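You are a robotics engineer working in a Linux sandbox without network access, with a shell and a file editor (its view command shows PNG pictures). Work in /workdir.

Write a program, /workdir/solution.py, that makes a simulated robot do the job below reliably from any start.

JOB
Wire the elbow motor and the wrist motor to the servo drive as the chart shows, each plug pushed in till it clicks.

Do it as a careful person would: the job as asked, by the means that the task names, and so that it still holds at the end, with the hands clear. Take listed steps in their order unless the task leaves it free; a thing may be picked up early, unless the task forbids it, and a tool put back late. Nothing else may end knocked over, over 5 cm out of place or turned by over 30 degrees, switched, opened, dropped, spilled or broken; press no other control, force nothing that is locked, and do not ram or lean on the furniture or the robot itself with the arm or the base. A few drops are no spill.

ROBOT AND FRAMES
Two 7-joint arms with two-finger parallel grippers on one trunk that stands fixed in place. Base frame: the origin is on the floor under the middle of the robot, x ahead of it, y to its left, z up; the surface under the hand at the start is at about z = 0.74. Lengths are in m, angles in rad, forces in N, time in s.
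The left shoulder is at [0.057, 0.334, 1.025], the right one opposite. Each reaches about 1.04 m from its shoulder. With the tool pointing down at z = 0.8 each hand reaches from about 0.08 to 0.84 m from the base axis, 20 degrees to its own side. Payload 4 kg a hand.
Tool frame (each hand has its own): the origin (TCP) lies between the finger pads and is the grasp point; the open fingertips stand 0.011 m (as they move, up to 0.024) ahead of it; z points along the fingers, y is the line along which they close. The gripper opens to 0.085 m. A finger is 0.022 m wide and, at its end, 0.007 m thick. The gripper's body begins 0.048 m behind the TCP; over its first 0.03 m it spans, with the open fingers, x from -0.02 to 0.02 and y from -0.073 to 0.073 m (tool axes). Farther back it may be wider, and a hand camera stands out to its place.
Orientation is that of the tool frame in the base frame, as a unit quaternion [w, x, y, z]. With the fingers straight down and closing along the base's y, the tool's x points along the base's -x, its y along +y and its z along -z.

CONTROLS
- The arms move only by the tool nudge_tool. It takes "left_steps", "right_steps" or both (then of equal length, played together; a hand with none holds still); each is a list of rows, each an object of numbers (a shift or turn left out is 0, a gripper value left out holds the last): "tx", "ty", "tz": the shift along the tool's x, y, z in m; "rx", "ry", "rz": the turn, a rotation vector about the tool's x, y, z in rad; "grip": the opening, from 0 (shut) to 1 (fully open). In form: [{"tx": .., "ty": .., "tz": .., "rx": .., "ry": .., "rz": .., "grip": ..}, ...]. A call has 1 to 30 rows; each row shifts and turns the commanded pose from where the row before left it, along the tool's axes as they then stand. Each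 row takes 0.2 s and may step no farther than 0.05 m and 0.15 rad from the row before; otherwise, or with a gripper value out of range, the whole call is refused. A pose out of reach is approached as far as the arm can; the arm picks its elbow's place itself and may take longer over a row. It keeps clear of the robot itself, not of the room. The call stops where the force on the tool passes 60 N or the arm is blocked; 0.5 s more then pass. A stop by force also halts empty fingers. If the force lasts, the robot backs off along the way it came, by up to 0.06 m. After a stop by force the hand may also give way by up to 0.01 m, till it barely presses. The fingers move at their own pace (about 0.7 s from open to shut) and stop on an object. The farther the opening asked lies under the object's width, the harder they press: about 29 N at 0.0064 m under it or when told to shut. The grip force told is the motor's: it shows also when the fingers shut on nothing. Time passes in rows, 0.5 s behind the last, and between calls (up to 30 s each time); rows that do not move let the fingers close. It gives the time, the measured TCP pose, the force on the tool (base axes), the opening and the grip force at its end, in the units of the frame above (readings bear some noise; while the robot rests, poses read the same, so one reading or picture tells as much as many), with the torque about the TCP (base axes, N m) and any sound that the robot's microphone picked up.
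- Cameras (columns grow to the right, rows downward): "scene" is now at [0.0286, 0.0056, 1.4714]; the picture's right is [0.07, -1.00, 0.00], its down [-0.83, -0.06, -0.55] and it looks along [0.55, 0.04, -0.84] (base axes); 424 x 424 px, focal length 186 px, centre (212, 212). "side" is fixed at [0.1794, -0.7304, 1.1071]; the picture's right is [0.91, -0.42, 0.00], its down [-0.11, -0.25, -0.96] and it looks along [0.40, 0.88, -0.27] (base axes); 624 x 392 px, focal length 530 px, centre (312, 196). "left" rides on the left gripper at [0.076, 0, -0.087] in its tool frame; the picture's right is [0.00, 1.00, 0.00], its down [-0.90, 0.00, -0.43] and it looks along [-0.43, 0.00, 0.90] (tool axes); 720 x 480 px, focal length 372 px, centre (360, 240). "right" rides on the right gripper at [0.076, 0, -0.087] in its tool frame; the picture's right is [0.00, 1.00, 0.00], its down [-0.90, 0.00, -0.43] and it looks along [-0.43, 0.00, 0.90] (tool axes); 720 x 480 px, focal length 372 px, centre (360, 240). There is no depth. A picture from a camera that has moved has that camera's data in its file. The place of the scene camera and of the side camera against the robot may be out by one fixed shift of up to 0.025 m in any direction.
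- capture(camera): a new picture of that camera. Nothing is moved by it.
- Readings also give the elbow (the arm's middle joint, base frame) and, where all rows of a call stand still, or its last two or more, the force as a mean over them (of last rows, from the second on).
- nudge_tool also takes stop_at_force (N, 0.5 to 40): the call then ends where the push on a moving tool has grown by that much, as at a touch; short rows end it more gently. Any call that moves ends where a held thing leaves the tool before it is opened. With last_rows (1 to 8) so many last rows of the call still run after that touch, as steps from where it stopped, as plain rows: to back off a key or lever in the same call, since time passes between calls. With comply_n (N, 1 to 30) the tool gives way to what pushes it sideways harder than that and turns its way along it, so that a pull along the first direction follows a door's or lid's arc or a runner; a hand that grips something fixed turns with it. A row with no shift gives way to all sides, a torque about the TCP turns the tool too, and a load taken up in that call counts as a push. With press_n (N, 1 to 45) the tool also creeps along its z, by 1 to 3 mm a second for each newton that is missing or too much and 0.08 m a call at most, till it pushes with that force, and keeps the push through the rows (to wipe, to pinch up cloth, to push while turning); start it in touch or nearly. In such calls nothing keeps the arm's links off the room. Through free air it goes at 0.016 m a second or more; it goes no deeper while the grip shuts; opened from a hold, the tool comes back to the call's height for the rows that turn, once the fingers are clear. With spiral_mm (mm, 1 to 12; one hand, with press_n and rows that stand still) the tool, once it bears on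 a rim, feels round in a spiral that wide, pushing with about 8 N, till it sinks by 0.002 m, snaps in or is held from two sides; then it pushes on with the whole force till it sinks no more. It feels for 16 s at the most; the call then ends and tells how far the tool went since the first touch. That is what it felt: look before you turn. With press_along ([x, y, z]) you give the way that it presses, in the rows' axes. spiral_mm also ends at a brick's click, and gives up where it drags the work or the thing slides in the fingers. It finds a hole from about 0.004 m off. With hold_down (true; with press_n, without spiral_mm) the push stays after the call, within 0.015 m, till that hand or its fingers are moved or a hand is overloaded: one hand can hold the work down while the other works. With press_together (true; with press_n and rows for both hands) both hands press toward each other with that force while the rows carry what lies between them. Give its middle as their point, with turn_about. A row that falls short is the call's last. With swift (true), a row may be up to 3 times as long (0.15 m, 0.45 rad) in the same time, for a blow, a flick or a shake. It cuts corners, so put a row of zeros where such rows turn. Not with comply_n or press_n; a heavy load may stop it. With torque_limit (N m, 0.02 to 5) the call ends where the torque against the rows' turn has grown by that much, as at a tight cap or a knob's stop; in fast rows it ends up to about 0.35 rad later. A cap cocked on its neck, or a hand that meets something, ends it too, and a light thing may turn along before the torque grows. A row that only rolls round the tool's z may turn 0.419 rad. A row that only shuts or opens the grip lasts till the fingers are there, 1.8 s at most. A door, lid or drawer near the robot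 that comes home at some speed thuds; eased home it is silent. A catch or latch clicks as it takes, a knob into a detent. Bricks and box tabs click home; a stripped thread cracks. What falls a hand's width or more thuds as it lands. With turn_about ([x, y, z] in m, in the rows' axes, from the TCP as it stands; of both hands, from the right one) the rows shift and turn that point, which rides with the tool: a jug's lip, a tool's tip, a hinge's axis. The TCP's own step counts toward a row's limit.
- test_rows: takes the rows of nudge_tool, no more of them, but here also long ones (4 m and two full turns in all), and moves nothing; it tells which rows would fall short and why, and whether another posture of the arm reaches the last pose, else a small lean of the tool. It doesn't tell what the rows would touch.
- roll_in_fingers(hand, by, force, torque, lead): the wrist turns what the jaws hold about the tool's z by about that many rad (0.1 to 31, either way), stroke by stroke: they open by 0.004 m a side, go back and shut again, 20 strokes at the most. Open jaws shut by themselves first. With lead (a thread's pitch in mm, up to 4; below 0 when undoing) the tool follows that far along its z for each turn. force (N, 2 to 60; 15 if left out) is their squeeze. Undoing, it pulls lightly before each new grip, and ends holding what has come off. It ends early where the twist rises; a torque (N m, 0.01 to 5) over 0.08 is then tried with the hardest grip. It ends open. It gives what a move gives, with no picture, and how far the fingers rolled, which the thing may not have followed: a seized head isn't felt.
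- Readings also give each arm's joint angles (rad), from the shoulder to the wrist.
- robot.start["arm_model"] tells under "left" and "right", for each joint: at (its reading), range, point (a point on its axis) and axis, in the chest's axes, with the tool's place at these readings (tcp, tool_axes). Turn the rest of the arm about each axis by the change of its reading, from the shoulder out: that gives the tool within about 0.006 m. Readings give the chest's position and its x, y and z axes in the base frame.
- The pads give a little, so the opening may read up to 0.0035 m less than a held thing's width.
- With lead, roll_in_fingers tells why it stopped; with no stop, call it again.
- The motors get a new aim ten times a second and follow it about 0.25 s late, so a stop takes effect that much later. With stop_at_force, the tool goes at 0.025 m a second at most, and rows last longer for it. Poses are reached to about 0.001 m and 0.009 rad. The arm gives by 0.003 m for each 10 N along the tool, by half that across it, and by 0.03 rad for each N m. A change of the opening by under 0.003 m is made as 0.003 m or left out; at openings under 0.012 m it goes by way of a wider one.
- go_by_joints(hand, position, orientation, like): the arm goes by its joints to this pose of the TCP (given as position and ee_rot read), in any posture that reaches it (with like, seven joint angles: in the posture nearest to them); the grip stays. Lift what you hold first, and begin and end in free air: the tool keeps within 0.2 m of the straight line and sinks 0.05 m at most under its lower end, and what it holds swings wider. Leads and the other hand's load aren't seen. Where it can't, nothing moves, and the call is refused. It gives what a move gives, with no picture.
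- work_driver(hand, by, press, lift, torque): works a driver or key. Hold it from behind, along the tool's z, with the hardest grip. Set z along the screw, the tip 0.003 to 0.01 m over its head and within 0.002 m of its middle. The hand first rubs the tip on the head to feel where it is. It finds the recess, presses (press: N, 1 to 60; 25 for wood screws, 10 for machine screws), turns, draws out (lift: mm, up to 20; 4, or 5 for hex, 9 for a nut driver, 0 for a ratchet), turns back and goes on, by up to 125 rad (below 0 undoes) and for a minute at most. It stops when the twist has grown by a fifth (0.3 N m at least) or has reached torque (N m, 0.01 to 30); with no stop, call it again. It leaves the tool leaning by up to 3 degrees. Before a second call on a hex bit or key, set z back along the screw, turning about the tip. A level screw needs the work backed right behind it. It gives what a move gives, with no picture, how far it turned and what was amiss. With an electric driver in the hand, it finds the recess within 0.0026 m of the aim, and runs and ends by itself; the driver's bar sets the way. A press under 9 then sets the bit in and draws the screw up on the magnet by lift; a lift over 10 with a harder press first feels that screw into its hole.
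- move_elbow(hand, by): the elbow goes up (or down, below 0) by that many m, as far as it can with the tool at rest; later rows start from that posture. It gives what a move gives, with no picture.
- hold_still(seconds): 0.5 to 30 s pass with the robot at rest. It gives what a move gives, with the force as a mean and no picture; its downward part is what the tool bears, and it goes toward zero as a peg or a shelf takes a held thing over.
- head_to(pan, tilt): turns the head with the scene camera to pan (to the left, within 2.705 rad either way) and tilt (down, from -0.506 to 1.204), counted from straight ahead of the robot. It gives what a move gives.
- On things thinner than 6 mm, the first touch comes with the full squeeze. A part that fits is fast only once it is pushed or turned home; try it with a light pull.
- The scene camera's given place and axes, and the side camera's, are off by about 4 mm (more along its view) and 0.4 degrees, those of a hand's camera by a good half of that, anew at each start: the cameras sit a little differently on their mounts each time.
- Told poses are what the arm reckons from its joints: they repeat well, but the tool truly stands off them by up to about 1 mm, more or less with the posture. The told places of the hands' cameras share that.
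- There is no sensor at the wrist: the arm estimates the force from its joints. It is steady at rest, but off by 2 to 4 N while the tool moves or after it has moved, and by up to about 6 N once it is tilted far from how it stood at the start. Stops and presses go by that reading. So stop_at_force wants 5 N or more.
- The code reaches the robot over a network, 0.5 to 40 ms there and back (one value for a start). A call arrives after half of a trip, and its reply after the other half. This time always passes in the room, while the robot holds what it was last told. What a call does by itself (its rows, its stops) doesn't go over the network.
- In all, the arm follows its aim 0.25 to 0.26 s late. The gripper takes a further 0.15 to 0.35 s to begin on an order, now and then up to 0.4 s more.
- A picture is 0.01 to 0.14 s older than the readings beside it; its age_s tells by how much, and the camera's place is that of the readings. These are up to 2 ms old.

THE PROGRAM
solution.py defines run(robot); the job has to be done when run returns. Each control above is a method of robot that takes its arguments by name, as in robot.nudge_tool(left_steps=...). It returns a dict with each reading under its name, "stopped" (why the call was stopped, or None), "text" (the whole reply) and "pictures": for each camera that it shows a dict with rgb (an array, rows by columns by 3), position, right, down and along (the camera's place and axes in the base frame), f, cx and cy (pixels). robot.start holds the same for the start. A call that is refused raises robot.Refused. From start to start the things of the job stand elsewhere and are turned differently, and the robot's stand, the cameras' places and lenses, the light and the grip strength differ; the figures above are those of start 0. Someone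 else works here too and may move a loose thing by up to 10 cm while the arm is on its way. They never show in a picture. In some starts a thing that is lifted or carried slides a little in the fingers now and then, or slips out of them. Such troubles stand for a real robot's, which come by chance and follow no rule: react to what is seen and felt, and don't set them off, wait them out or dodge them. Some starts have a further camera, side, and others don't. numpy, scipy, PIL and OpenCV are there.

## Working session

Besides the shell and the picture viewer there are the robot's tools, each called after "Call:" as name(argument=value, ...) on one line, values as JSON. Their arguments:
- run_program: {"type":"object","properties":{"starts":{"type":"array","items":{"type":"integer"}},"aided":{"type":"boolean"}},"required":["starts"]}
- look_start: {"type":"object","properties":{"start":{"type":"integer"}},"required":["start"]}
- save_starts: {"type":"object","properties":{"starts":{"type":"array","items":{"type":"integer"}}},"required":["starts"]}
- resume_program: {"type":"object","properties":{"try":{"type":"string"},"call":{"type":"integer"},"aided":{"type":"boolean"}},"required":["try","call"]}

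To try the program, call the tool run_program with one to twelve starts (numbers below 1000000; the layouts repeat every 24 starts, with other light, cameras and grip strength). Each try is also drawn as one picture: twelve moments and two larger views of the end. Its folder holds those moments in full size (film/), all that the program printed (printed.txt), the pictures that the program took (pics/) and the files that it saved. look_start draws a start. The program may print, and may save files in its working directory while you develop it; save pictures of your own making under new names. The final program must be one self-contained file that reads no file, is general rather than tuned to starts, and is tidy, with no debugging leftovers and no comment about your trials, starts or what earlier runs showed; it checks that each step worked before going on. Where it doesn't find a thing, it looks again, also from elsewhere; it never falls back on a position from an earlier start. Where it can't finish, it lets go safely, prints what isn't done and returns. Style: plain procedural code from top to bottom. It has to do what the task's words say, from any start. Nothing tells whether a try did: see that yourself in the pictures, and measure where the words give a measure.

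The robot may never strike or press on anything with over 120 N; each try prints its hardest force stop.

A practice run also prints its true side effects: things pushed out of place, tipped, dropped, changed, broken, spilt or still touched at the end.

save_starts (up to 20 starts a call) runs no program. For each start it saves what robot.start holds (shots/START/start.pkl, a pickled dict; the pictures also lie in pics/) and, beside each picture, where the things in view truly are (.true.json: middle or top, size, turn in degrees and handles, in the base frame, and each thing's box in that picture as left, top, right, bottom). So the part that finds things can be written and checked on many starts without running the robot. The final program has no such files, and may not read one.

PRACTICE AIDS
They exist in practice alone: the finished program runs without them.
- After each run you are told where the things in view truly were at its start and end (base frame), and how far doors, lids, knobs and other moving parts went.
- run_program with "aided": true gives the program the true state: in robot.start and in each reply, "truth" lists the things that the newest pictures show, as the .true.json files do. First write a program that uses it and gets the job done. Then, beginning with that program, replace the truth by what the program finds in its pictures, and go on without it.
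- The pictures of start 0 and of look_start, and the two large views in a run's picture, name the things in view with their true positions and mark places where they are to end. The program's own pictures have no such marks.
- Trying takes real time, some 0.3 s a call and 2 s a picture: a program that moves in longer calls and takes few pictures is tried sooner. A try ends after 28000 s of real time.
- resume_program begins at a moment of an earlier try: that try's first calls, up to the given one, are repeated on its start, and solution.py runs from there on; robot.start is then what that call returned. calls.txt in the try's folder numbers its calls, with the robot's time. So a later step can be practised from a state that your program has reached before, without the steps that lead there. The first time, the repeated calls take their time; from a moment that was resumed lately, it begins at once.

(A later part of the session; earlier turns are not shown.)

Call:
run_program(starts=[9,10,0,5], aided=true)

```text
start 9: the program ran to its end; ended at 198 s after 151 calls; force stops 0; side effects: none; picture: runs/009_start9/film.png
truly, at the start (base frame, m): orange lead middle [0.372, 0.196, 0.744]; orange plug middle [0.479, 0.259, 0.749], turned -98.0 degrees; orange plug middle [0.456, 0.105, 0.749], turned -98.0 degrees; green lead middle [0.399, -0.039, 0.743]; green plug middle [0.478, 0.056, 0.748], turned -79.0 degrees; green plug middle [0.509, -0.097, 0.748], turned -79.0 degrees; orange lead middle [0.376, -0.207, 0.744]; orange plug middle [0.492, -0.166, 0.749], turned -110.0 degrees; orange plug middle [0.44, -0.313, 0.749], turned -110.0 degrees; green lead middle [0.348, -0.48, 0.743]; green plug middle [0.417, -0.377, 0.748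], turned -73.0 degrees; green plug middle [0.464, -0.526, 0.748], turned -73.0 degrees; wiring chart middle [0.826, -0.125, 0.873], turned -86.0 degrees
truly, at the end (base frame, m): orange lead middle [0.462, 0.032, 0.778]; orange plug middle [0.558, 0.11, 0.79], turned -90.0 degrees; orange plug middle [0.558, -0.045, 0.79], turned -90.0 degrees; green lead middle [0.47, -0.042, 0.775]; green plug middle [0.558, 0.06, 0.79], turned -90.0 degrees; green plug middle [0.558, -0.145, 0.789], turned -91.0 degrees; orange lead middle [0.47, -0.199, 0.779]; orange plug middle [0.558, -0.095, 0.79], turned -89.0 degrees; orange plug middle [0.558, -0.3, 0.79], turned -90.0 degrees; green lead middle [0.462, -0.271, 0.779]; green plug middle [0.558, -0.195, 0.79], turned -90.0 degrees; green plug middle [0.558, -0.35, 0.79], turned -90.0 degrees
op_at_force': 10}  
   #121 t157.6 r1 [0.4109, -0.3798, 0.7659] F [0.1, -0.1, -1.1] w 0.0161 el 1.34   
   #122 t161.8 r18 [0.5285, -0.1949, 0.8086] F [-0.1, 0.4, -1.0] w 0.0161 el 1.29   
  held [-0.2 -0.  -1. ] [-0.2 -0.1] share 0.97 nose [ 0.5636 -0.1949  0.7906] err [ 0.6 -0.8  0.6] yaw -0 tilt 90
  ring [ 0.5758 -0.196   0.7905] [ 0.8 -1.5 -0.2] share 0.78
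   #124 t162.8 r1 [0.537, -0.1963, 0.8075] F [-0.9, -0.4, -1.6] w 0.0161 el 1.29   
   #125 t163.7 r2 [0.5431, -0.1961, 0.8084] F [-6.1, -1.3, -2.3] w 0.0156 el 1.29   
   #126 t164.8 r3 [0.5481, -0.1959, 0.8086] F [-14.9, -2.0, 1.4] w 0.0156 el 1.28   
   #127 t165.6 r1 [0.5522, -0.196, 0.8084] F [-16.5, -1.5, 1.9] w 0.0156 el 1.28   {'heard': 'snap'}
   #128 t166.3 r1 [0.5521, -0.196, 0.8082] F [-8.7, -1.0, -1.1] w 0.0156 el 1.28   
   #129 t167.8 r1 [0.5521, -0.196, 0.8083] F [-1.3, -0.3, -0.9] w 0.0293 el 1.28   
   #130 t169.2 r4 [0.5547, -0.1967, 0.9009] F [-0.5, 0.9, -1.0] w 0.0293 el 1.32   
WIRE 5 True
SURVEY #133 real 418s 0o>1 S0 | 1o>0 S2 | 2o>3 S3 | 3o>2 S6 | 4g>5 S1 | 5g>4 S4 | 6g>7 S5 | 7g>6 [-123, -303, 6] -50
MOVES [(0.0, 7, 7)]
  again right [ 0.452  -0.4233  0.7465 -0.8977  0.0027] d [-0.4 -1.1 -0.5] err [ 0.  -1.4 -0.5] yaw -0 tilt 90
   #137 t178.0 r1 [0.4513, -0.4234, 0.8259] F [-1.7, 1.2, -0.7] w 0.0319 el 1.26   
   #138 t180.9 r3 [0.4526, -0.4238, 0.7662] F [0.2, 0.6, -1.0] w 0.0319 el 1.23 {'stop_at_force': 10}  
   #139 t182.2 r1 [0.4527, -0.4233, 0.7664] F [-0.8, 0.0, -0.3] w 0.0149 el 1.23   
   #140 t187.2 r22 [0.5276, -0.3488, 0.8084] F [-0.3, 0.7, -0.4] w 0.0149 el 1.27   
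  held [-0.   0.7 -0.2] [-0.4 -0.2] share 0.95 nose [ 0.5626 -0.3489  0.7897] err [-0.4 -1.7  0.8] yaw -0 tilt 90
  ring [ 0.575  -0.3512  0.7904] [-0.1 -1.7 -0.4] share 0.73
   #142 t188.2 r1 [0.5373, -0.3507, 0.8089] F [-1.1, 0.4, -2.3] w 0.0149 el 1.26   
   #143 t189.1 r2 [0.543, -0.3514, 0.8086] F [-6.3, -0.1, -0.3] w 0.0149 el 1.26   
   #144 t190.0 r2 [0.5476, -0.3513, 0.809] F [-16.0, 0.3, 3.1] w 0.0149 el 1.26   
   #145 t190.8 r1 [0.552, -0.3515, 0.8089] F [-13.7, 1.0, 2.5] w 0.0149 el 1.25   {'heard': 'snap'}
   #146 t191.5 r1 [0.5519, -0.3515, 0.8087] F [-7.0, 0.9, 0.6] w 0.0149 el 1.26   
   #147 t193.1 r1 [0.5519, -0.3515, 0.8087] F [-0.9, 0.5, -1.1] w 0.0283 el 1.26   
   #148 t194.4 r4 [0.5547, -0.3508, 0.9013] F [0.5, -1.1, -1.1] w 0.0283 el 1.3   
WIRE 7 True
SURVEY #151 real 496s 0o>1 S0 | 1o>0 S2 | 2o>3 S3 | 3o>2 S6 | 4g>5 S1 | 5g>4 S4 | 6g>7 S5 | 7g>6 S7
real 496.11568999290466

start 10: the program ran to its end; ended at 240 s after 181 calls; force stops 0; side effects: none; picture: runs/009_start10/film.png
truly, at the start (base frame, m): orange lead middle [0.621, 0.41, 0.744]; orange plug middle [0.72, 0.483, 0.749], turned -93.0 degrees; orange plug middle [0.713, 0.327, 0.749], turned -93.0 degrees; green lead middle [0.533, 0.084, 0.743]; green plug middle [0.633, 0.156, 0.748], turned -92.0 degrees; green plug middle [0.625, 0.001, 0.748], turned -93.0 degrees; orange lead middle [0.443, 0.029, 0.743]; orange plug middle [0.537, 0.112, 0.749], turned -86.0 degrees; orange plug middle [0.54, -0.037, 0.749], turned -82.0 degrees; green lead middle [0.502, -0.269, 0.743]; green plug middle [0.601, -0.195, 0.748], turned -92.0 degrees; green plug middle [0.595, -0.351, 0.748], turned -92.0 degrees
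truly, at the end (base frame, m): orange lead middle [0.563, 0.181, 0.774]; orange plug middle [0.658, 0.26, 0.79], turned -90.0 degrees; orange plug middle [0.658, 0.105, 0.79], turned -90.0 degrees; green lead middle [0.571, 0.108, 0.776]; green plug middle [0.657, 0.21, 0.79], turned -89.0 degrees; green plug middle [0.658, 0.005, 0.79], turned -90.0 degrees; orange lead middle [0.57, -0.046, 0.779]; orange plug middle [0.658, 0.055, 0.79], turned -90.0 degrees; orange plug middle [0.658, -0.15, 0.79], turned -91.0 degrees; green lead middle [0.562, -0.121, 0.779]; green plug middle [0.658, -0.045, 0.79], turned -90.0 degrees; green plug middle [0.657, -0.2, 0.79], turned -90.0 degrees
2, 0.7675] F [0.1, 0.6, -0.5] w 0.0181 el 1.19   
   #148 t194.9 l6 [0.5836, 0.1356, 0.901] F [0.5, 0.5, -0.9] w 0.0181 el 1.26   
SURVEY #151 real 507s 0o>3 S0 | 1o>2 S3 | 2o>1 S6 | 3o>0 [-13, 194, 10] 59 | 4g>5 S1 | 5g>4 S4 | 6g>7 S5 | 7g>6 S7
MOVES [(3.0, 3, 2, 'B')]
  TUG (np.float64(0.6808518081334565), array([0.619 , 0.1636, 0.7637]), np.float64(0.6182651763198312), array([-0.0488, -0.0696,  0.    ]))
   #154 t203.5 l1 [0.6193, 0.1635, 0.824] F [-0.4, -0.7, -0.4] w 0.022 el 1.23   
   #155 t206.4 l4 [0.619, 0.1635, 0.7639] F [0.5, 0.8, 0.2] w 0.022 el 1.2 {'stop_at_force': 10}  
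   #156 t207.8 l1 [0.6191, 0.1634, 0.764] F [0.6, 0.0, 0.0] w 0.0041 el 1.2   
   #157 t208.5 l1 [0.6185, 0.1635, 0.7675] F [-0.6, -0.3, -0.3] w 0.0041 el 1.2   
   #158 t212.4 l5 [0.5698, 0.0942, 0.7674] F [0.5, 0.8, -1.7] w 0.0041 el 1.21 {'stop_at_force': 8}  
   #159 t213.5 l1 [0.5698, 0.0943, 0.7675] F [0.4, 1.0, -1.2] w 0.0181 el 1.21   
   #160 t215.2 l6 [0.5695, 0.0942, 0.8998] F [0.7, 0.2, 0.3] w 0.0181 el 1.27   
SURVEY #163 real 557s 0o>3 S0 | 1o>2 S3 | 2o>1 S6 | 3o>0 [-44, 99, 9] 12 | 4g>5 S1 | 5g>4 S4 | 6g>7 S5 | 7g>6 S7
MOVES [(0.0, 3, 2)]
  again left [ 0.631   0.1296  0.7486  0.2118 -0.0096] d [-0.9 -1.1  0.8] err [-0.7  1.  -0.4] yaw 0 tilt 90
   #167 t223.0 l1 [0.6311, 0.1294, 0.8264] F [-0.1, 0.7, 0.4] w 0.0349 el 1.2   
   #168 t225.9 l4 [0.6309, 0.1301, 0.7647] F [-0.2, -0.2, 0.9] w 0.0349 el 1.17 {'stop_at_force': 10}  
   #169 t227.3 l1 [0.6309, 0.13, 0.766] F [1.3, -1.0, 0.7] w 0.0176 el 1.17   
   #170 t230.2 l12 [0.628, 0.1057, 0.8048] F [0.4, 0.2, 0.4] w 0.0176 el 1.19   
  held [ 0.1  0.2 -1. ] [0.3 0.1] share 1.00 nose [0.6637 0.1056 0.7874] err [-0.3 -0.5 -0.7] yaw 0 tilt 90
  ring [0.6756 0.105  0.7894] [-0.  -1.2  0.2] share 0.88
   #172 t231.3 l1 [0.6371, 0.1056, 0.807] F [1.0, 0.6, -0.7] w 0.0176 el 1.18   
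   #173 t232.2 l2 [0.6433, 0.1055, 0.8074] F [-5.3, 2.0, 0.3] w 0.0176 el 1.18   
   #174 t233.1 l2 [0.6477, 0.1053, 0.8078] F [-15.0, 4.2, 3.5] w 0.0176 el 1.17   
   #175 t233.8 l1 [0.6518, 0.1053, 0.8077] F [-17.0, 4.2, 3.5] w 0.0176 el 1.17   {'heard': 'snap'}
   #176 t234.5 l1 [0.6517, 0.1052, 0.8075] F [-9.0, 2.4, 1.3] w 0.0176 el 1.17   
   #177 t236.1 l1 [0.6517, 0.1052, 0.8076] F [-1.2, -0.1, -0.7] w 0.0321 el 1.17   
   #178 t237.4 l4 [0.6538, 0.1055, 0.8993] F [-0.6, 0.2, -0.6] w 0.0321 el 1.22   
WIRE 2 True
SURVEY #181 real 611s 0o>1 S0 | 1o>0 S2 | 2o>3 S3 | 3o>2 S6 | 4g>5 S1 | 5g>4 S4 | 6g>7 S5 | 7g>6 S7
real 611.37158370018

start 0: the program ran to its end; ended at 194 s after 151 calls; force stops 0; side effects: none; picture: runs/009_start0/film.png
truly, at the start (base frame, m): orange lead middle [0.465, 0.404, 0.744]; orange plug middle [0.589, 0.408, 0.749], turned -127.0 degrees; orange plug middle [0.495, 0.283, 0.749], turned -127.0 degrees; green lead middle [0.501, 0.04, 0.743]; green plug middle [0.589, 0.127, 0.748], turned -84.0 degrees; green plug middle [0.605, -0.028, 0.748], turned -84.0 degrees; orange lead middle [0.444, -0.101, 0.744]; orange plug middle [0.489, 0.014, 0.749], turned -60.0 degrees; orange plug middle [0.566, -0.122, 0.749], turned -60.0 degrees; green lead middle [0.415, -0.215, 0.744]; green plug middle [0.469, -0.109, 0.749], turned -68.0 degrees; green plug middle [0.539, -0.245, 0.748], turned -68.0 degrees
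truly, at the end (base frame, m): orange lead middle [0.513, 0.182, 0.777]; orange plug middle [0.608, 0.26, 0.79], turned -90.0 degrees; orange plug middle [0.608, 0.105, 0.79], turned -90.0 degrees; green lead middle [0.52, 0.108, 0.775]; green plug middle [0.608, 0.21, 0.789], turned -90.0 degrees; green plug middle [0.608, 0.005, 0.789], turned -89.0 degrees; orange lead middle [0.52, -0.049, 0.779]; orange plug middle [0.608, 0.055, 0.79], turned -90.0 degrees; orange plug middle [0.608, -0.15, 0.79], turned -90.0 degrees; green lead middle [0.512, -0.122, 0.779]; green plug middle [0.608, -0.045, 0.79], turned -90.0 degrees; green plug middle [0.608, -0.2, 0.79], turned -90.0 degrees
, 0.7, 2.2] w 0.0347 el 1.22 {'stop_at_force': 10}  
   #121 t157.0 r1 [0.5637, -0.1224, 0.766] F [0.5, 0.6, 2.1] w 0.0189 el 1.22   
   #122 t159.9 r12 [0.5801, -0.1487, 0.8044] F [0.9, 0.9, 1.6] w 0.0189 el 1.24   
  held [-3.1  0.3 -0.7] [-0.1  0.8] share 1.00 nose [ 0.6124 -0.1486  0.7876] err [ 0.4 -0.6 -0.8] yaw -0 tilt 90
  ring [ 0.6262 -0.1507  0.7886] [-0.5 -2.2  0.9] share 0.84
   #124 t161.1 r1 [0.5906, -0.1511, 0.805] F [-0.3, 0.3, 3.2] w 0.0189 el 1.23   
   #125 t162.0 r2 [0.5969, -0.151, 0.8074] F [-7.5, -1.2, 4.7] w 0.0189 el 1.23   
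   #126 t162.9 r2 [0.6014, -0.1509, 0.8077] F [-17.5, -3.6, 8.4] w 0.0189 el 1.22   
   #127 t163.6 r1 [0.6053, -0.1509, 0.8075] F [-18.2, -3.0, 6.7] w 0.0189 el 1.22   {'heard': 'snap'}
   #128 t164.4 r1 [0.6052, -0.1508, 0.8073] F [-10.0, -2.3, 4.2] w 0.0189 el 1.22   
   #129 t165.9 r1 [0.6052, -0.1509, 0.8073] F [-1.5, -0.4, 0.8] w 0.0329 el 1.22   
   #130 t167.2 r4 [0.6082, -0.1517, 0.8997] F [-1.0, 2.0, 2.9] w 0.0329 el 1.26   
WIRE 6 True
SURVEY #133 real 403s 0o>1 S0 | 1o>0 S2 | 2o>3 S6 | 3o>2 [-106, 40, 8] 37 | 4g>5 S1 | 5g>4 S4 | 6g>7 S5 | 7g>6 S7
MOVES [(0.51, 3, 3)]
  again left [ 0.5193  0.072   0.7492  0.6605 -0.0339] d [-0.5  0.3  3.6] err [ 1.5  1.9 -1. ] yaw -0 tilt 89
   #137 t174.8 l1 [0.5194, 0.0721, 0.826] F [0.1, -1.1, 0.6] w 0.0281 el 1.28   
   #138 t177.7 l4 [0.5194, 0.072, 0.767] F [-0.2, -0.9, 2.3] w 0.0281 el 1.25 {'stop_at_force': 10}  
   #139 t178.8 l1 [0.5195, 0.0723, 0.766] F [-0.5, -0.2, 0.6] w 0.0177 el 1.25   
   #140 t183.1 l18 [0.5795, 0.0559, 0.8043] F [-0.5, -0.4, 0.7] w 0.0177 el 1.22   
  held [ 2.2 -0.1 -1.2] [ 0.6 -0.1] share 1.00 nose [0.6169 0.056  0.7865] err [-0.1  0.7 -0.4] yaw 1 tilt 90
  ring [0.6261 0.056  0.7889] [-0.  -0.5  1.2] share 0.83
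   #142 t184.9 l1 [0.5845, 0.0562, 0.8063] F [-0.5, -1.3, 0.1] w 0.0177 el 1.22   
   #143 t185.8 l2 [0.5914, 0.0561, 0.8073] F [-5.9, -0.6, 2.6] w 0.0177 el 1.21   
   #144 t186.8 l2 [0.5961, 0.0559, 0.8075] F [-16.1, 2.6, 6.7] w 0.0177 el 1.21   
   #145 t187.5 l1 [0.5999, 0.0559, 0.8073] F [-15.7, 2.9, 4.5] w 0.0177 el 1.21   {'heard': 'snap'}
   #146 t188.2 l1 [0.5998, 0.0559, 0.8072] F [-7.9, 1.4, 2.4] w 0.0177 el 1.21   
   #147 t189.8 l1 [0.5998, 0.0558, 0.8072] F [-0.7, -0.2, 0.4] w 0.0313 el 1.21   
   #148 t191.2 l4 [0.603, 0.0569, 0.9001] F [0.9, -0.8, 1.4] w 0.0313 el 1.25   
WIRE 3 True
SURVEY #151 real 478s 0o>1 S0 | 1o>0 S2 | 2o>3 S3 | 3o>2 S6 | 4g>5 S1 | 5g>4 S4 | 6g>7 S5 | 7g>6 S7
real 477.9692585468292

start 5: the program ran to its end; ended at 214 s after 160 calls; force stops 0; side effects: none; picture: runs/009_start5/film.png
truly, at the start (base frame, m): orange lead middle [0.601, 0.417, 0.744]; orange plug middle [0.724, 0.418, 0.749], turned -128.0 degrees; orange plug middle [0.628, 0.296, 0.749], turned -128.0 degrees; green lead middle [0.514, 0.017, 0.745]; green plug middle [0.61, 0.095, 0.748], turned -89.0 degrees; green plug middle [0.612, -0.06, 0.748], turned -90.0 degrees; orange lead middle [0.545, -0.073, 0.744]; orange plug middle [0.646, -0.003, 0.749], turned -95.0 degrees; orange plug middle [0.634, -0.159, 0.749], turned -95.0 degrees; green lead middle [0.507, -0.233, 0.743]; green plug middle [0.63, -0.221, 0.748], turned -123.0 degrees; green plug middle [0.545, -0.351, 0.748], turned -123.0 degrees
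truly, at the end (base frame, m): orange lead middle [0.562, 0.182, 0.778]; orange plug middle [0.658, 0.26, 0.79], turned -90.0 degrees; orange plug middle [0.658, 0.105, 0.79], turned -90.0 degrees; green lead middle [0.57, 0.106, 0.779]; green plug middle [0.658, 0.21, 0.79], turned -90.0 degrees; green plug middle [0.658, 0.005, 0.79], turned -90.0 degrees; orange lead middle [0.57, -0.047, 0.777]; orange plug middle [0.658, 0.055, 0.79], turned -90.0 degrees; orange plug middle [0.658, -0.15, 0.79], turned -90.0 degrees; green lead middle [0.562, -0.121, 0.779]; green plug middle [0.658, -0.045, 0.79], turned -90.0 degrees; green plug middle [0.658, -0.2, 0.79], turned -91.0 degrees
994, 0.8087] F [-8.8, 0.5, 1.9] w 0.0147 el 1.21   
   #127 t169.1 r1 [0.6529, -0.1994, 0.8088] F [0.4, 1.6, -2.0] w 0.0288 el 1.21   
   #128 t170.4 r4 [0.6557, -0.1998, 0.899] F [0.3, 0.8, -1.2] w 0.0288 el 1.25   
WIRE 7 True
SURVEY #131 real 397s 0o>3 S2 | 1o>2 S3 | 2o>1 S6 | 3o>0 [-23, 289, 10] 27 | 4g>5 S1 | 5g>4 S4 | 6g>7 S5 | 7g>6 S7
MOVES [(3.0, 3, 0, 'B')]
  TUG (np.float64(0.135), array([0.6284, 0.3082, 0.7641]), np.float64(0.4698884497858442), array([-0.0314, -0.0155,  0.    ]))
   #134 t177.6 l1 [0.6287, 0.3077, 0.8251] F [-2.4, 1.2, 1.6] w 0.0219 el 1.24   
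   #135 t180.6 l4 [0.6285, 0.3081, 0.7639] F [0.4, 1.6, 2.2] w 0.0216 el 1.21 {'stop_at_force': 10}  
   #136 t181.7 l1 [0.6285, 0.308, 0.7641] F [0.1, 1.6, 3.4] w 0.0084 el 1.21   
   #137 t182.4 l1 [0.6283, 0.3081, 0.767] F [-0.2, 1.8, 0.6] w 0.0084 el 1.21   
   #138 t184.3 l2 [0.5973, 0.2933, 0.7676] F [-1.0, 1.4, 1.2] w 0.0084 el 1.23 {'stop_at_force': 8}  
   #139 t185.4 l1 [0.5972, 0.2932, 0.7675] F [-1.0, 1.4, 1.3] w 0.0225 el 1.23   
   #140 t187.2 l6 [0.5971, 0.293, 0.9004] F [-0.9, 0.2, -0.2] w 0.0225 el 1.29   
SURVEY #143 real 439s 0o>3 S2 | 1o>2 S3 | 2o>1 S6 | 3o>0 [-55, 275, 9] 26 | 4g>5 S1 | 5g>4 S4 | 6g>7 S5 | 7g>6 S7
MOVES [(0.0, 3, 0)]
  again left [ 0.6204  0.3054  0.7484  0.4455 -0.0162] d [-1.4 -1.   0.9] err [ 0.3  1.2 -0.7] yaw 1 tilt 90
   #147 t196.4 l1 [0.6206, 0.3055, 0.826] F [-0.4, 1.2, 1.0] w 0.0348 el 1.24   
   #148 t199.3 l4 [0.6207, 0.3052, 0.7656] F [-0.4, 0.3, 2.2] w 0.0348 el 1.21 {'stop_at_force': 10}  
   #149 t200.6 l1 [0.6207, 0.3049, 0.7657] F [-0.1, 0.5, 2.7] w 0.0177 el 1.21   
   #150 t204.1 l15 [0.6289, 0.2607, 0.8053] F [-1.0, 0.8, 0.3] w 0.0177 el 1.21   
  held [ 0.3 -0.3 -1. ] [0.3 0. ] share 1.00 nose [0.6647 0.2611 0.7881] err [0.7 1.  0.1] yaw 0 tilt 90
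  ring [0.6758 0.2609 0.7891] [-0.9 -0.4  0.4] share 0.83
   #152 t205.1 l1 [0.6371, 0.2604, 0.8074] F [-1.6, 1.1, 1.1] w 0.0177 el 1.21   
   #153 t206.0 l2 [0.6427, 0.2608, 0.8067] F [-6.5, 0.4, 5.4] w 0.0177 el 1.21   
   #154 t207.0 l2 [0.651, 0.2605, 0.807] F [-9.2, 1.0, 4.2] w 0.0177 el 1.2   {'heard': 'snap'}
   #155 t207.7 l1 [0.6514, 0.2605, 0.8069] F [-8.2, 0.7, 4.4] w 0.0177 el 1.2   
   #156 t209.2 l1 [0.6515, 0.2606, 0.8069] F [-0.3, 0.1, 1.4] w 0.0315 el 1.2   
   #157 t210.5 l4 [0.6543, 0.2608, 0.8991] F [0.0, 0.8, 0.5] w 0.0315 el 1.24   
WIRE 0 True
SURVEY #160 real 506s 0o>1 S0 | 1o>0 S2 | 2o>3 S3 | 3o>2 S6 | 4g>5 S1 | 5g>4 S4 | 6g>7 S5 | 7g>6 S7
real 506.0289497375488
```

```bash
cd /workdir && for s in 10 0 5; do echo == $s; grep -E "^(SURVEY|MOVES|WIRE|ROW|  TUG)|short|stopped|press_n" runs/009_start$s/printed.txt | cut -c1-240; done
```

```text
== 10
ROW [ 0.6756  0.0312  0.7892 -0.    ] {'left': [-2.7, 1.3, 2.3], 'right': [-2.1, 0.2, 1.5]}
SURVEY #6 real 12s 0o>2 [39, 455, 10] -2 | 1o>3 [-141, -68, 8] 9 | 2o>0 [32, 299, 8] -3 | 3o>1 [-145, 82, 9] 4 | 4g>6 [-80, -227, 5] -2 | 5g>7 [-48, 127, 7] -3 | 6g>4 [-87, -382, 9] -2 | 7g>5 [-56, -29, 6] -3
MOVES [(1.92, 3, 3), (2.23, 1, 6), (2.35, 7, 4), (2.66, 5, 1), (2.92, 4, 5), (3.23, 6, 7), (4.26, 0, 0), (6.95, 2, 2, 'B')]
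WIRE 3 True
SURVEY #24 real 71s 0o>2 S3 | 1o>3 [39, 455, 10] -2 | 2o>0 [-137, -82, 8] -12 | 3o>1 [31, 299, 10] -3 | 4g>7 [-49, 127, 9] -2 | 5g>6 [-80, -226, 6] -2 | 6g>5 [-87, -381, 9] -1 | 7g>4 [-57, -29, 8] -3
MOVES [(1.16, 4, 1), (1.21, 2, 6), (1.58, 7, 4), (2.76, 1, 0), (3.95, 5, 5), (4.26, 6, 7), (5.45, 3, 2, 'B')]
WIRE 1 True
SURVEY #42 real 122s 0o>2 S3 | 1o>3 [39, 455, 10] -2 | 2o>0 [-137, -82, 8] -12 | 3o>1 [31, 298, 10] -3 | 4g>6 S1 | 5g>7 [-80, -226, 6] -2 | 6g>4 [-56, -26, 7] -27 | 7g>5 [-87, -381, 9] -2
MOVES [(0.63, 6, 4), (1.07, 2, 6), (1.26, 1, 0), (2.57, 5, 5), (2.88, 7, 7), (3.95, 3, 2, 'B')]
WIRE 4 True
SURVEY #60 real 182s 0o>2 S3 | 1o>3 [39, 455, 10] -2 | 2o>0 [-137, -82, 7] -12 | 3o>1 [32, 299, 8] -3 | 4g>5 S1 | 5g>4 S4 | 6g>7 [-80, -226, 5] -2 | 7g>6 [-87, -382, 9] -2
MOVES [(0.1, 2, 6), (1.26, 1, 0), (2.45, 6, 5), (2.76, 7, 7), (3.95, 3, 2, 'B')]
WIRE 6 True
SURVEY #78 real 234s 0o>1 S3 | 1o>0 S6 | 2o>3 [39, 455, 10] -3 | 3o>2 [32, 299, 9] -3 | 4g>5 S1 | 5g>4 S4 | 6g>7 [-80, -226, 6] -1 | 7g>6 [-87, -381, 9] -2
MOVES [(1.02, 6, 5), (1.26, 2, 0), (1.26, 7, 7), (3.95, 3, 2, 'B')]
WIRE 5 True
SURVEY #96 real 291s 0o>1 S3 | 1o>0 S6 | 2o>3 [39, 455, 10] -3 | 3o>2 [32, 299, 9] -3 | 4g>5 S1 | 5g>4 S4 | 6g>7 S5 | 7g>6 [-97, -291, 5] -39
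MOVES [(0.0, 7, 7), (1.26, 2, 0), (3.95, 3, 2, 'B')]
WIRE 7 True
SURVEY #113 real 348s 0o>1 S3 | 1o>0 S6 | 2o>3 [39, 455, 10] -2 | 3o>2 [32, 299, 9] -3 | 4g>5 S1 | 5g>4 S4 | 6g>7 S5 | 7g>6 S7
MOVES [(1.26, 2, 0), (3.95, 3, 2, 'B')]
WIRE 0 True
SURVEY #131 real 402s 0o>3 S0 | 1o>2 S3 | 2o>1 S6 | 3o>0 [17, 279, 9] 70 | 4g>5 S1 | 5g>4 S4 | 6g>7 S5 | 7g>6 S7
MOVES [(3.0, 3, 2, 'B')]
  TUG (np.float64(4.633307083644044), array([0.6105, 0.1875, 0.7637]), np.float64(0.2350731636887513), array([-0.0334, -0.0498,  0.    ]))
SURVEY #139 real 437s 0o>3 S0 | 1o>2 S3 | 2o>1 S6 | 3o>0 [16, 279, 10] 76 | 4g>5 S1 | 5g>4 S4 | 6g>7 S5 | 7g>6 S7
MOVES [(3.0, 3, 2, 'B')]
  TUG (np.float64(5.101307586948913), array([0.6151, 0.1864, 0.7637]), np.float64(0.1684322329758592), array([-0.0315, -0.051 ,  0.    ]))
SURVEY #151 real 507s 0o>3 S0 | 1o>2 S3 | 2o>1 S6 | 3o>0 [-13, 194, 10] 59 | 4g>5 S1 | 5g>4 S4 | 6g>7 S5 | 7g>6 S7
MOVES [(3.0, 3, 2, 'B')]
  TUG (np.float64(0.6808518081334565), array([0.619 , 0.1636, 0.7637]), np.float64(0.6182651763198312), array([-0.0488, -0.0696,  0.    ]))
SURVEY #163 real 557s 0o>3 S0 | 1o>2 S3 | 2o>1 S6 | 3o>0 [-44, 99, 9] 12 | 4g>5 S1 | 5g>4 S4 | 6g>7 S5 | 7g>6 S7
MOVES [(0.0, 3, 2)]
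WIRE 2 True
SURVEY #181 real 611s 0o>1 S0 | 1o>0 S2 | 2o>3 S3 | 3o>2 S6 | 4g>5 S1 | 5g>4 S4 | 6g>7 S5 | 7g>6 S7
== 0
ROW [0.6262 0.0315 0.7877 0.0025] {'left': [-1.3, -3.4, 0.4], 'right': [4.3, -3.8, -5.5]}
SURVEY #6 real 14s 0o>1 [-142, -20, 8] 30 | 1o>0 [-63, -156, 8] 30 | 2o>3 [-135, 260, 7] -36 | 3o>2 [-42, 383, 12] -35 | 4g>5 [-91, -279, 6] 22 | 5g>4 [-162, -142, 8] 21 | 6g>7 [-41, 97, 4] 6 | 7g>6 [-26, -58, 10] 6
MOVES [(1.0, 7, 4), (1.16, 1, 6), (1.16, 6, 1), (1.35, 0, 3), (2.45, 2, 2), (2.45, 5, 5), (2.76, 3, 0), (2.76, 4, 7)]
WIRE 4 True
SURVEY #26 real 82s 0o>1 [-131, -4, 10] 40 | 1o>0 [-63, -155, 10] 30 | 2o>3 [-135, 259, 7] -36 | 3o>2 [-42, 383, 12] -35 | 4g>6 S4 | 5g>7 [-91, -278, 8] 23 | 6g>4 [-42, 99, 4] 1 | 7g>5 [-160, -139, 9] 21
MOVES [(0.64, 6, 1), (0.95, 7, 5), (1.16, 1, 6), (1.26, 5, 7), (2.45, 2, 2), (2.76, 3, 0), (3.85, 0, 3, 'B')]
WIRE 1 True
SURVEY #44 real 143s 0o>1 [-106, 40, 8] 38 | 1o>0 [-64, -155, 7] 17 | 2o>3 [-135, 259, 7] -36 | 3o>2 [-42, 383, 12] -37 | 4g>5 S1 | 5g>4 S4 | 6g>7 [-160, -137, 7] 20 | 7g>6 [-91, -279, 6] 22
MOVES [(0.95, 2, 2), (1.12, 6, 5), (1.16, 1, 6), (1.26, 0, 3), (1.26, 3, 0), (1.26, 7, 7)]
WIRE 2 True
SURVEY #62 real 197s 0o>3 S2 | 1o>2 [-106, 40, 7] 38 | 2o>1 [-64, -155, 6] 17 | 3o>0 [-67, 312, 3] 41 | 4g>5 S1 | 5g>4 S4 | 6g>7 [-160, -137, 6] 22 | 7g>6 [-91, -279, 5] 22
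MOVES [(0.0, 3, 0), (1.08, 6, 5), (1.16, 2, 6), (1.22, 1, 3), (1.26, 7, 7)]
WIRE 0 True
SURVEY #80 real 254s 0o>1 S0 | 1o>0 S2 | 2o>3 [-106, 40, 9] 38 | 3o>2 [-63, -155, 7] 17 | 4g>5 S1 | 5g>4 S4 | 6g>7 [-160, -137, 8] 21 | 7g>6 [-91, -279, 7] 23
MOVES [(1.14, 6, 5), (1.16, 3, 6), (1.26, 7, 7), (1.41, 2, 3)]
WIRE 5 True
SURVEY #97 real 307s 0o>1 S0 | 1o>0 S2 | 2o>3 [-106, 40, 7] 38 | 3o>2 [-64, -152, 12] 17 | 4g>5 S1 | 5g>4 S4 | 6g>7 S5 | 7g>6 [-91, -269, 10] -26
MOVES [(0.0, 7, 7), (1.16, 3, 6), (1.45, 2, 3)]
WIRE 7 True
SURVEY #115 real 357s 0o>1 S0 | 1o>0 S2 | 2o>3 [-106, 40, 8] 37 | 3o>2 [-63, -154, 7] 17 | 4g>5 S1 | 5g>4 S4 | 6g>7 S5 | 7g>6 S7
MOVES [(1.16, 3, 6), (1.35, 2, 3)]
WIRE 6 True
SURVEY #133 real 403s 0o>1 S0 | 1o>0 S2 | 2o>3 S6 | 3o>2 [-106, 40, 8] 37 | 4g>5 S1 | 5g>4 S4 | 6g>7 S5 | 7g>6 S7
MOVES [(0.51, 3, 3)]
WIRE 3 True
SURVEY #151 real 478s 0o>1 S0 | 1o>0 S2 | 2o>3 S3 | 3o>2 S6 | 4g>5 S1 | 5g>4 S4 | 6g>7 S5 | 7g>6 S7
== 5
ROW [0.677  0.0313 0.7888 0.0013] {'left': [1.7, -0.1, -1.4], 'right': [2.0, 2.4, -2.9]}
SURVEY #6 real 14s 0o>2 [-52, 270, 9] -39 | 1o>3 [-47, -190, 7] -4 | 2o>0 [44, 393, 11] -39 | 3o>1 [-35, -33, 8] -5 | 4g>5 [-69, -91, 6] 0 | 5g>4 [-72, 65, 7] 0 | 6g>7 [-137, -379, 9] -33 | 7g>6 [-50, -250, 5] -33
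MOVES [(1.17, 3, 3), (1.48, 1, 6), (2.35, 4, 4), (2.45, 0, 2), (2.66, 5, 1), (2.76, 2, 0), (5.6, 7, 5), (7.76, 6, 7)]
WIRE 3 True
SURVEY #24 real 72s 0o>1 S3 | 1o>0 [-47, -186, 7] -23 | 2o>3 [-52, 271, 8] -39 | 3o>2 [44, 393, 11] -39 | 4g>6 [-70, -89, 7] -1 | 5g>7 [-50, -249, 5] -34 | 6g>4 [-72, 65, 7] 1 | 7g>5 [-137, -379, 9] -33
MOVES [(0.32, 1, 6), (0.85, 4, 4), (1.38, 6, 1), (2.45, 2, 2), (2.76, 3, 0), (3.41, 5, 5), (5.6, 7, 7)]
WIRE 6 True
SURVEY #42 real 129s 0o>1 S3 | 1o>0 S6 | 2o>3 [-53, 269, 10] -39 | 3o>2 [44, 392, 11] -39 | 4g>7 [-58, -93, 11] 6 | 5g>6 [-50, -249, 6] -34 | 6g>5 [-137, -379, 9] -33 | 7g>4 [-72, 65, 8] 3
MOVES [(0.85, 4, 4), (1.4, 7, 1), (2.45, 2, 2), (2.58, 5, 5), (2.76, 3, 0), (4.76, 6, 7)]
WIRE 4 True
SURVEY #62 real 183s 0o>1 S3 | 1o>0 S6 | 2o>3 [-52, 270, 8] -40 | 3o>2 [44, 393, 11] -38 | 4g>5 S4 | 5g>4 [-72, 71, 6] -15 | 6g>7 [-50, -249, 5] -34 | 7g>6 [-137, -379, 9] -33
MOVES [(0.14, 5, 1), (1.06, 6, 5), (2.45, 2, 2), (2.76, 3, 0), (3.26, 7, 7)]
WIRE 1 True
SURVEY #79 real 237s 0o>1 S3 | 1o>0 S6 | 2o>3 [-53, 270, 9] -39 | 3o>2 [44, 393, 11] -39 | 4g>5 S1 | 5g>4 S4 | 6g>7 [-50, -249, 5] -33 | 7g>6 [-137, -379, 9] -33
MOVES [(0.95, 2, 2), (1.1, 6, 5), (1.26, 3, 0), (3.26, 7, 7)]
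WIRE 2 True
SURVEY #97 real 293s 0o>3 S2 | 1o>2 S3 | 2o>1 S6 | 3o>0 [-23, 290, 8] 27 | 4g>5 S1 | 5g>4 S4 | 6g>7 [-50, -250, 5] -33 | 7g>6 [-137, -379, 9] -33
MOVES [(1.08, 6, 5), (3.0, 3, 0, 'B'), (3.26, 7, 7)]
WIRE 5 True
SURVEY #114 real 345s 0o>3 S2 | 1o>2 S3 | 2o>1 S6 | 3o>0 [-23, 290, 9] 27 | 4g>5 S1 | 5g>4 S4 | 6g>7 S5 | 7g>6 [-129, -311, 9] -56
MOVES [(0.0, 7, 7), (3.0, 3, 0, 'B')]
WIRE 7 True
SURVEY #131 real 397s 0o>3 S2 | 1o>2 S3 | 2o>1 S6 | 3o>0 [-23, 289, 10] 27 | 4g>5 S1 | 5g>4 S4 | 6g>7 S5 | 7g>6 S7
MOVES [(3.0, 3, 0, 'B')]
  TUG (np.float64(0.135), array([0.6284, 0.3082, 0.7641]), np.float64(0.4698884497858442), array([-0.0314, -0.0155,  0.    ]))
SURVEY #143 real 439s 0o>3 S2 | 1o>2 S3 | 2o>1 S6 | 3o>0 [-55, 275, 9] 26 | 4g>5 S1 | 5g>4 S4 | 6g>7 S5 | 7g>6 S7
MOVES [(0.0, 3, 0)]
WIRE 0 True
SURVEY #160 real 506s 0o>1 S0 | 1o>0 S2 | 2o>3 S3 | 3o>2 S6 | 4g>5 S1 | 5g>4 S4 | 6g>7 S5 | 7g>6 S7
```

View /workdir/runs/009_start10/film.png

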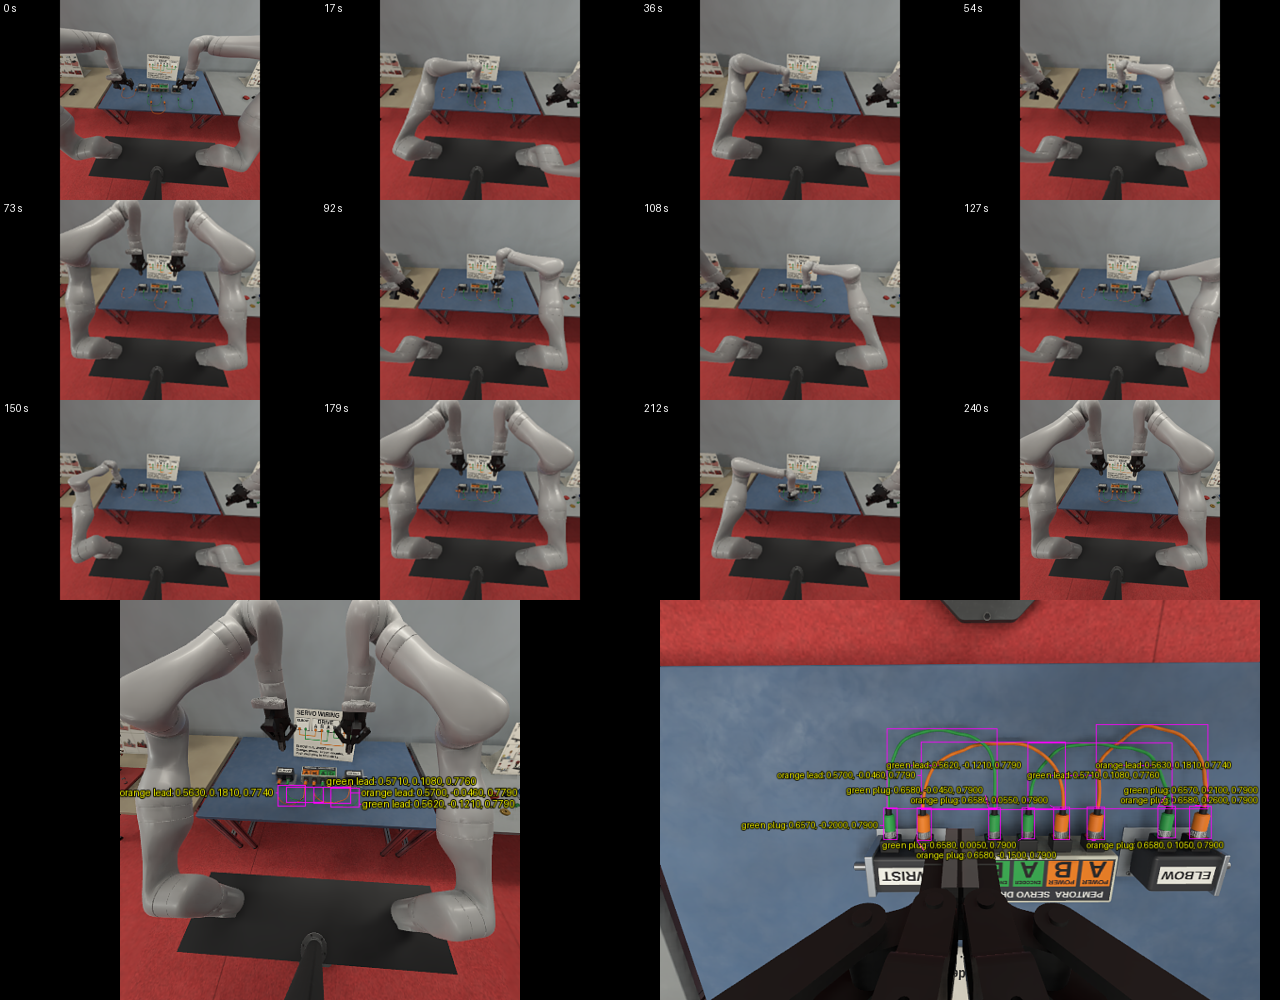

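```bash
cd /workdir; ls; cat mk.sh; wc -l src/*.py dev.py lib.py
```

```text
base.py
crop.py
dev.py
lib.py
meas.py
mk.sh
mont.py
mont2.py
pics
rows.json
runs
shots
solution.py
src
start0
t1.py
t10.py
t11.py
t12.py
t13.py
t2.py
t3.py
t4.py
t5.py
t6.py
t7.py
t8.py
t9.py
tile.py
v
vis0.py
#!/bin/sh
cd /workdir
if [ "$1" = final ]; then cat src/*.py > solution.py; else cat src/*.py dev.py > solution.py; fi
python3 -c "import ast;ast.parse(open('solution.py').read())" && wc -l solution.py
   42 src/a_head.py
  116 src/b_geom.py
   94 src/c_row.py
  151 src/d_plug.py
   78 src/e_motion.py
  135 src/f_survey.py
  136 src/g_plan.py
  200 src/h_wire.py
   34 src/z_run.py
   86 dev.py
   32 lib.py
 1104 total
```

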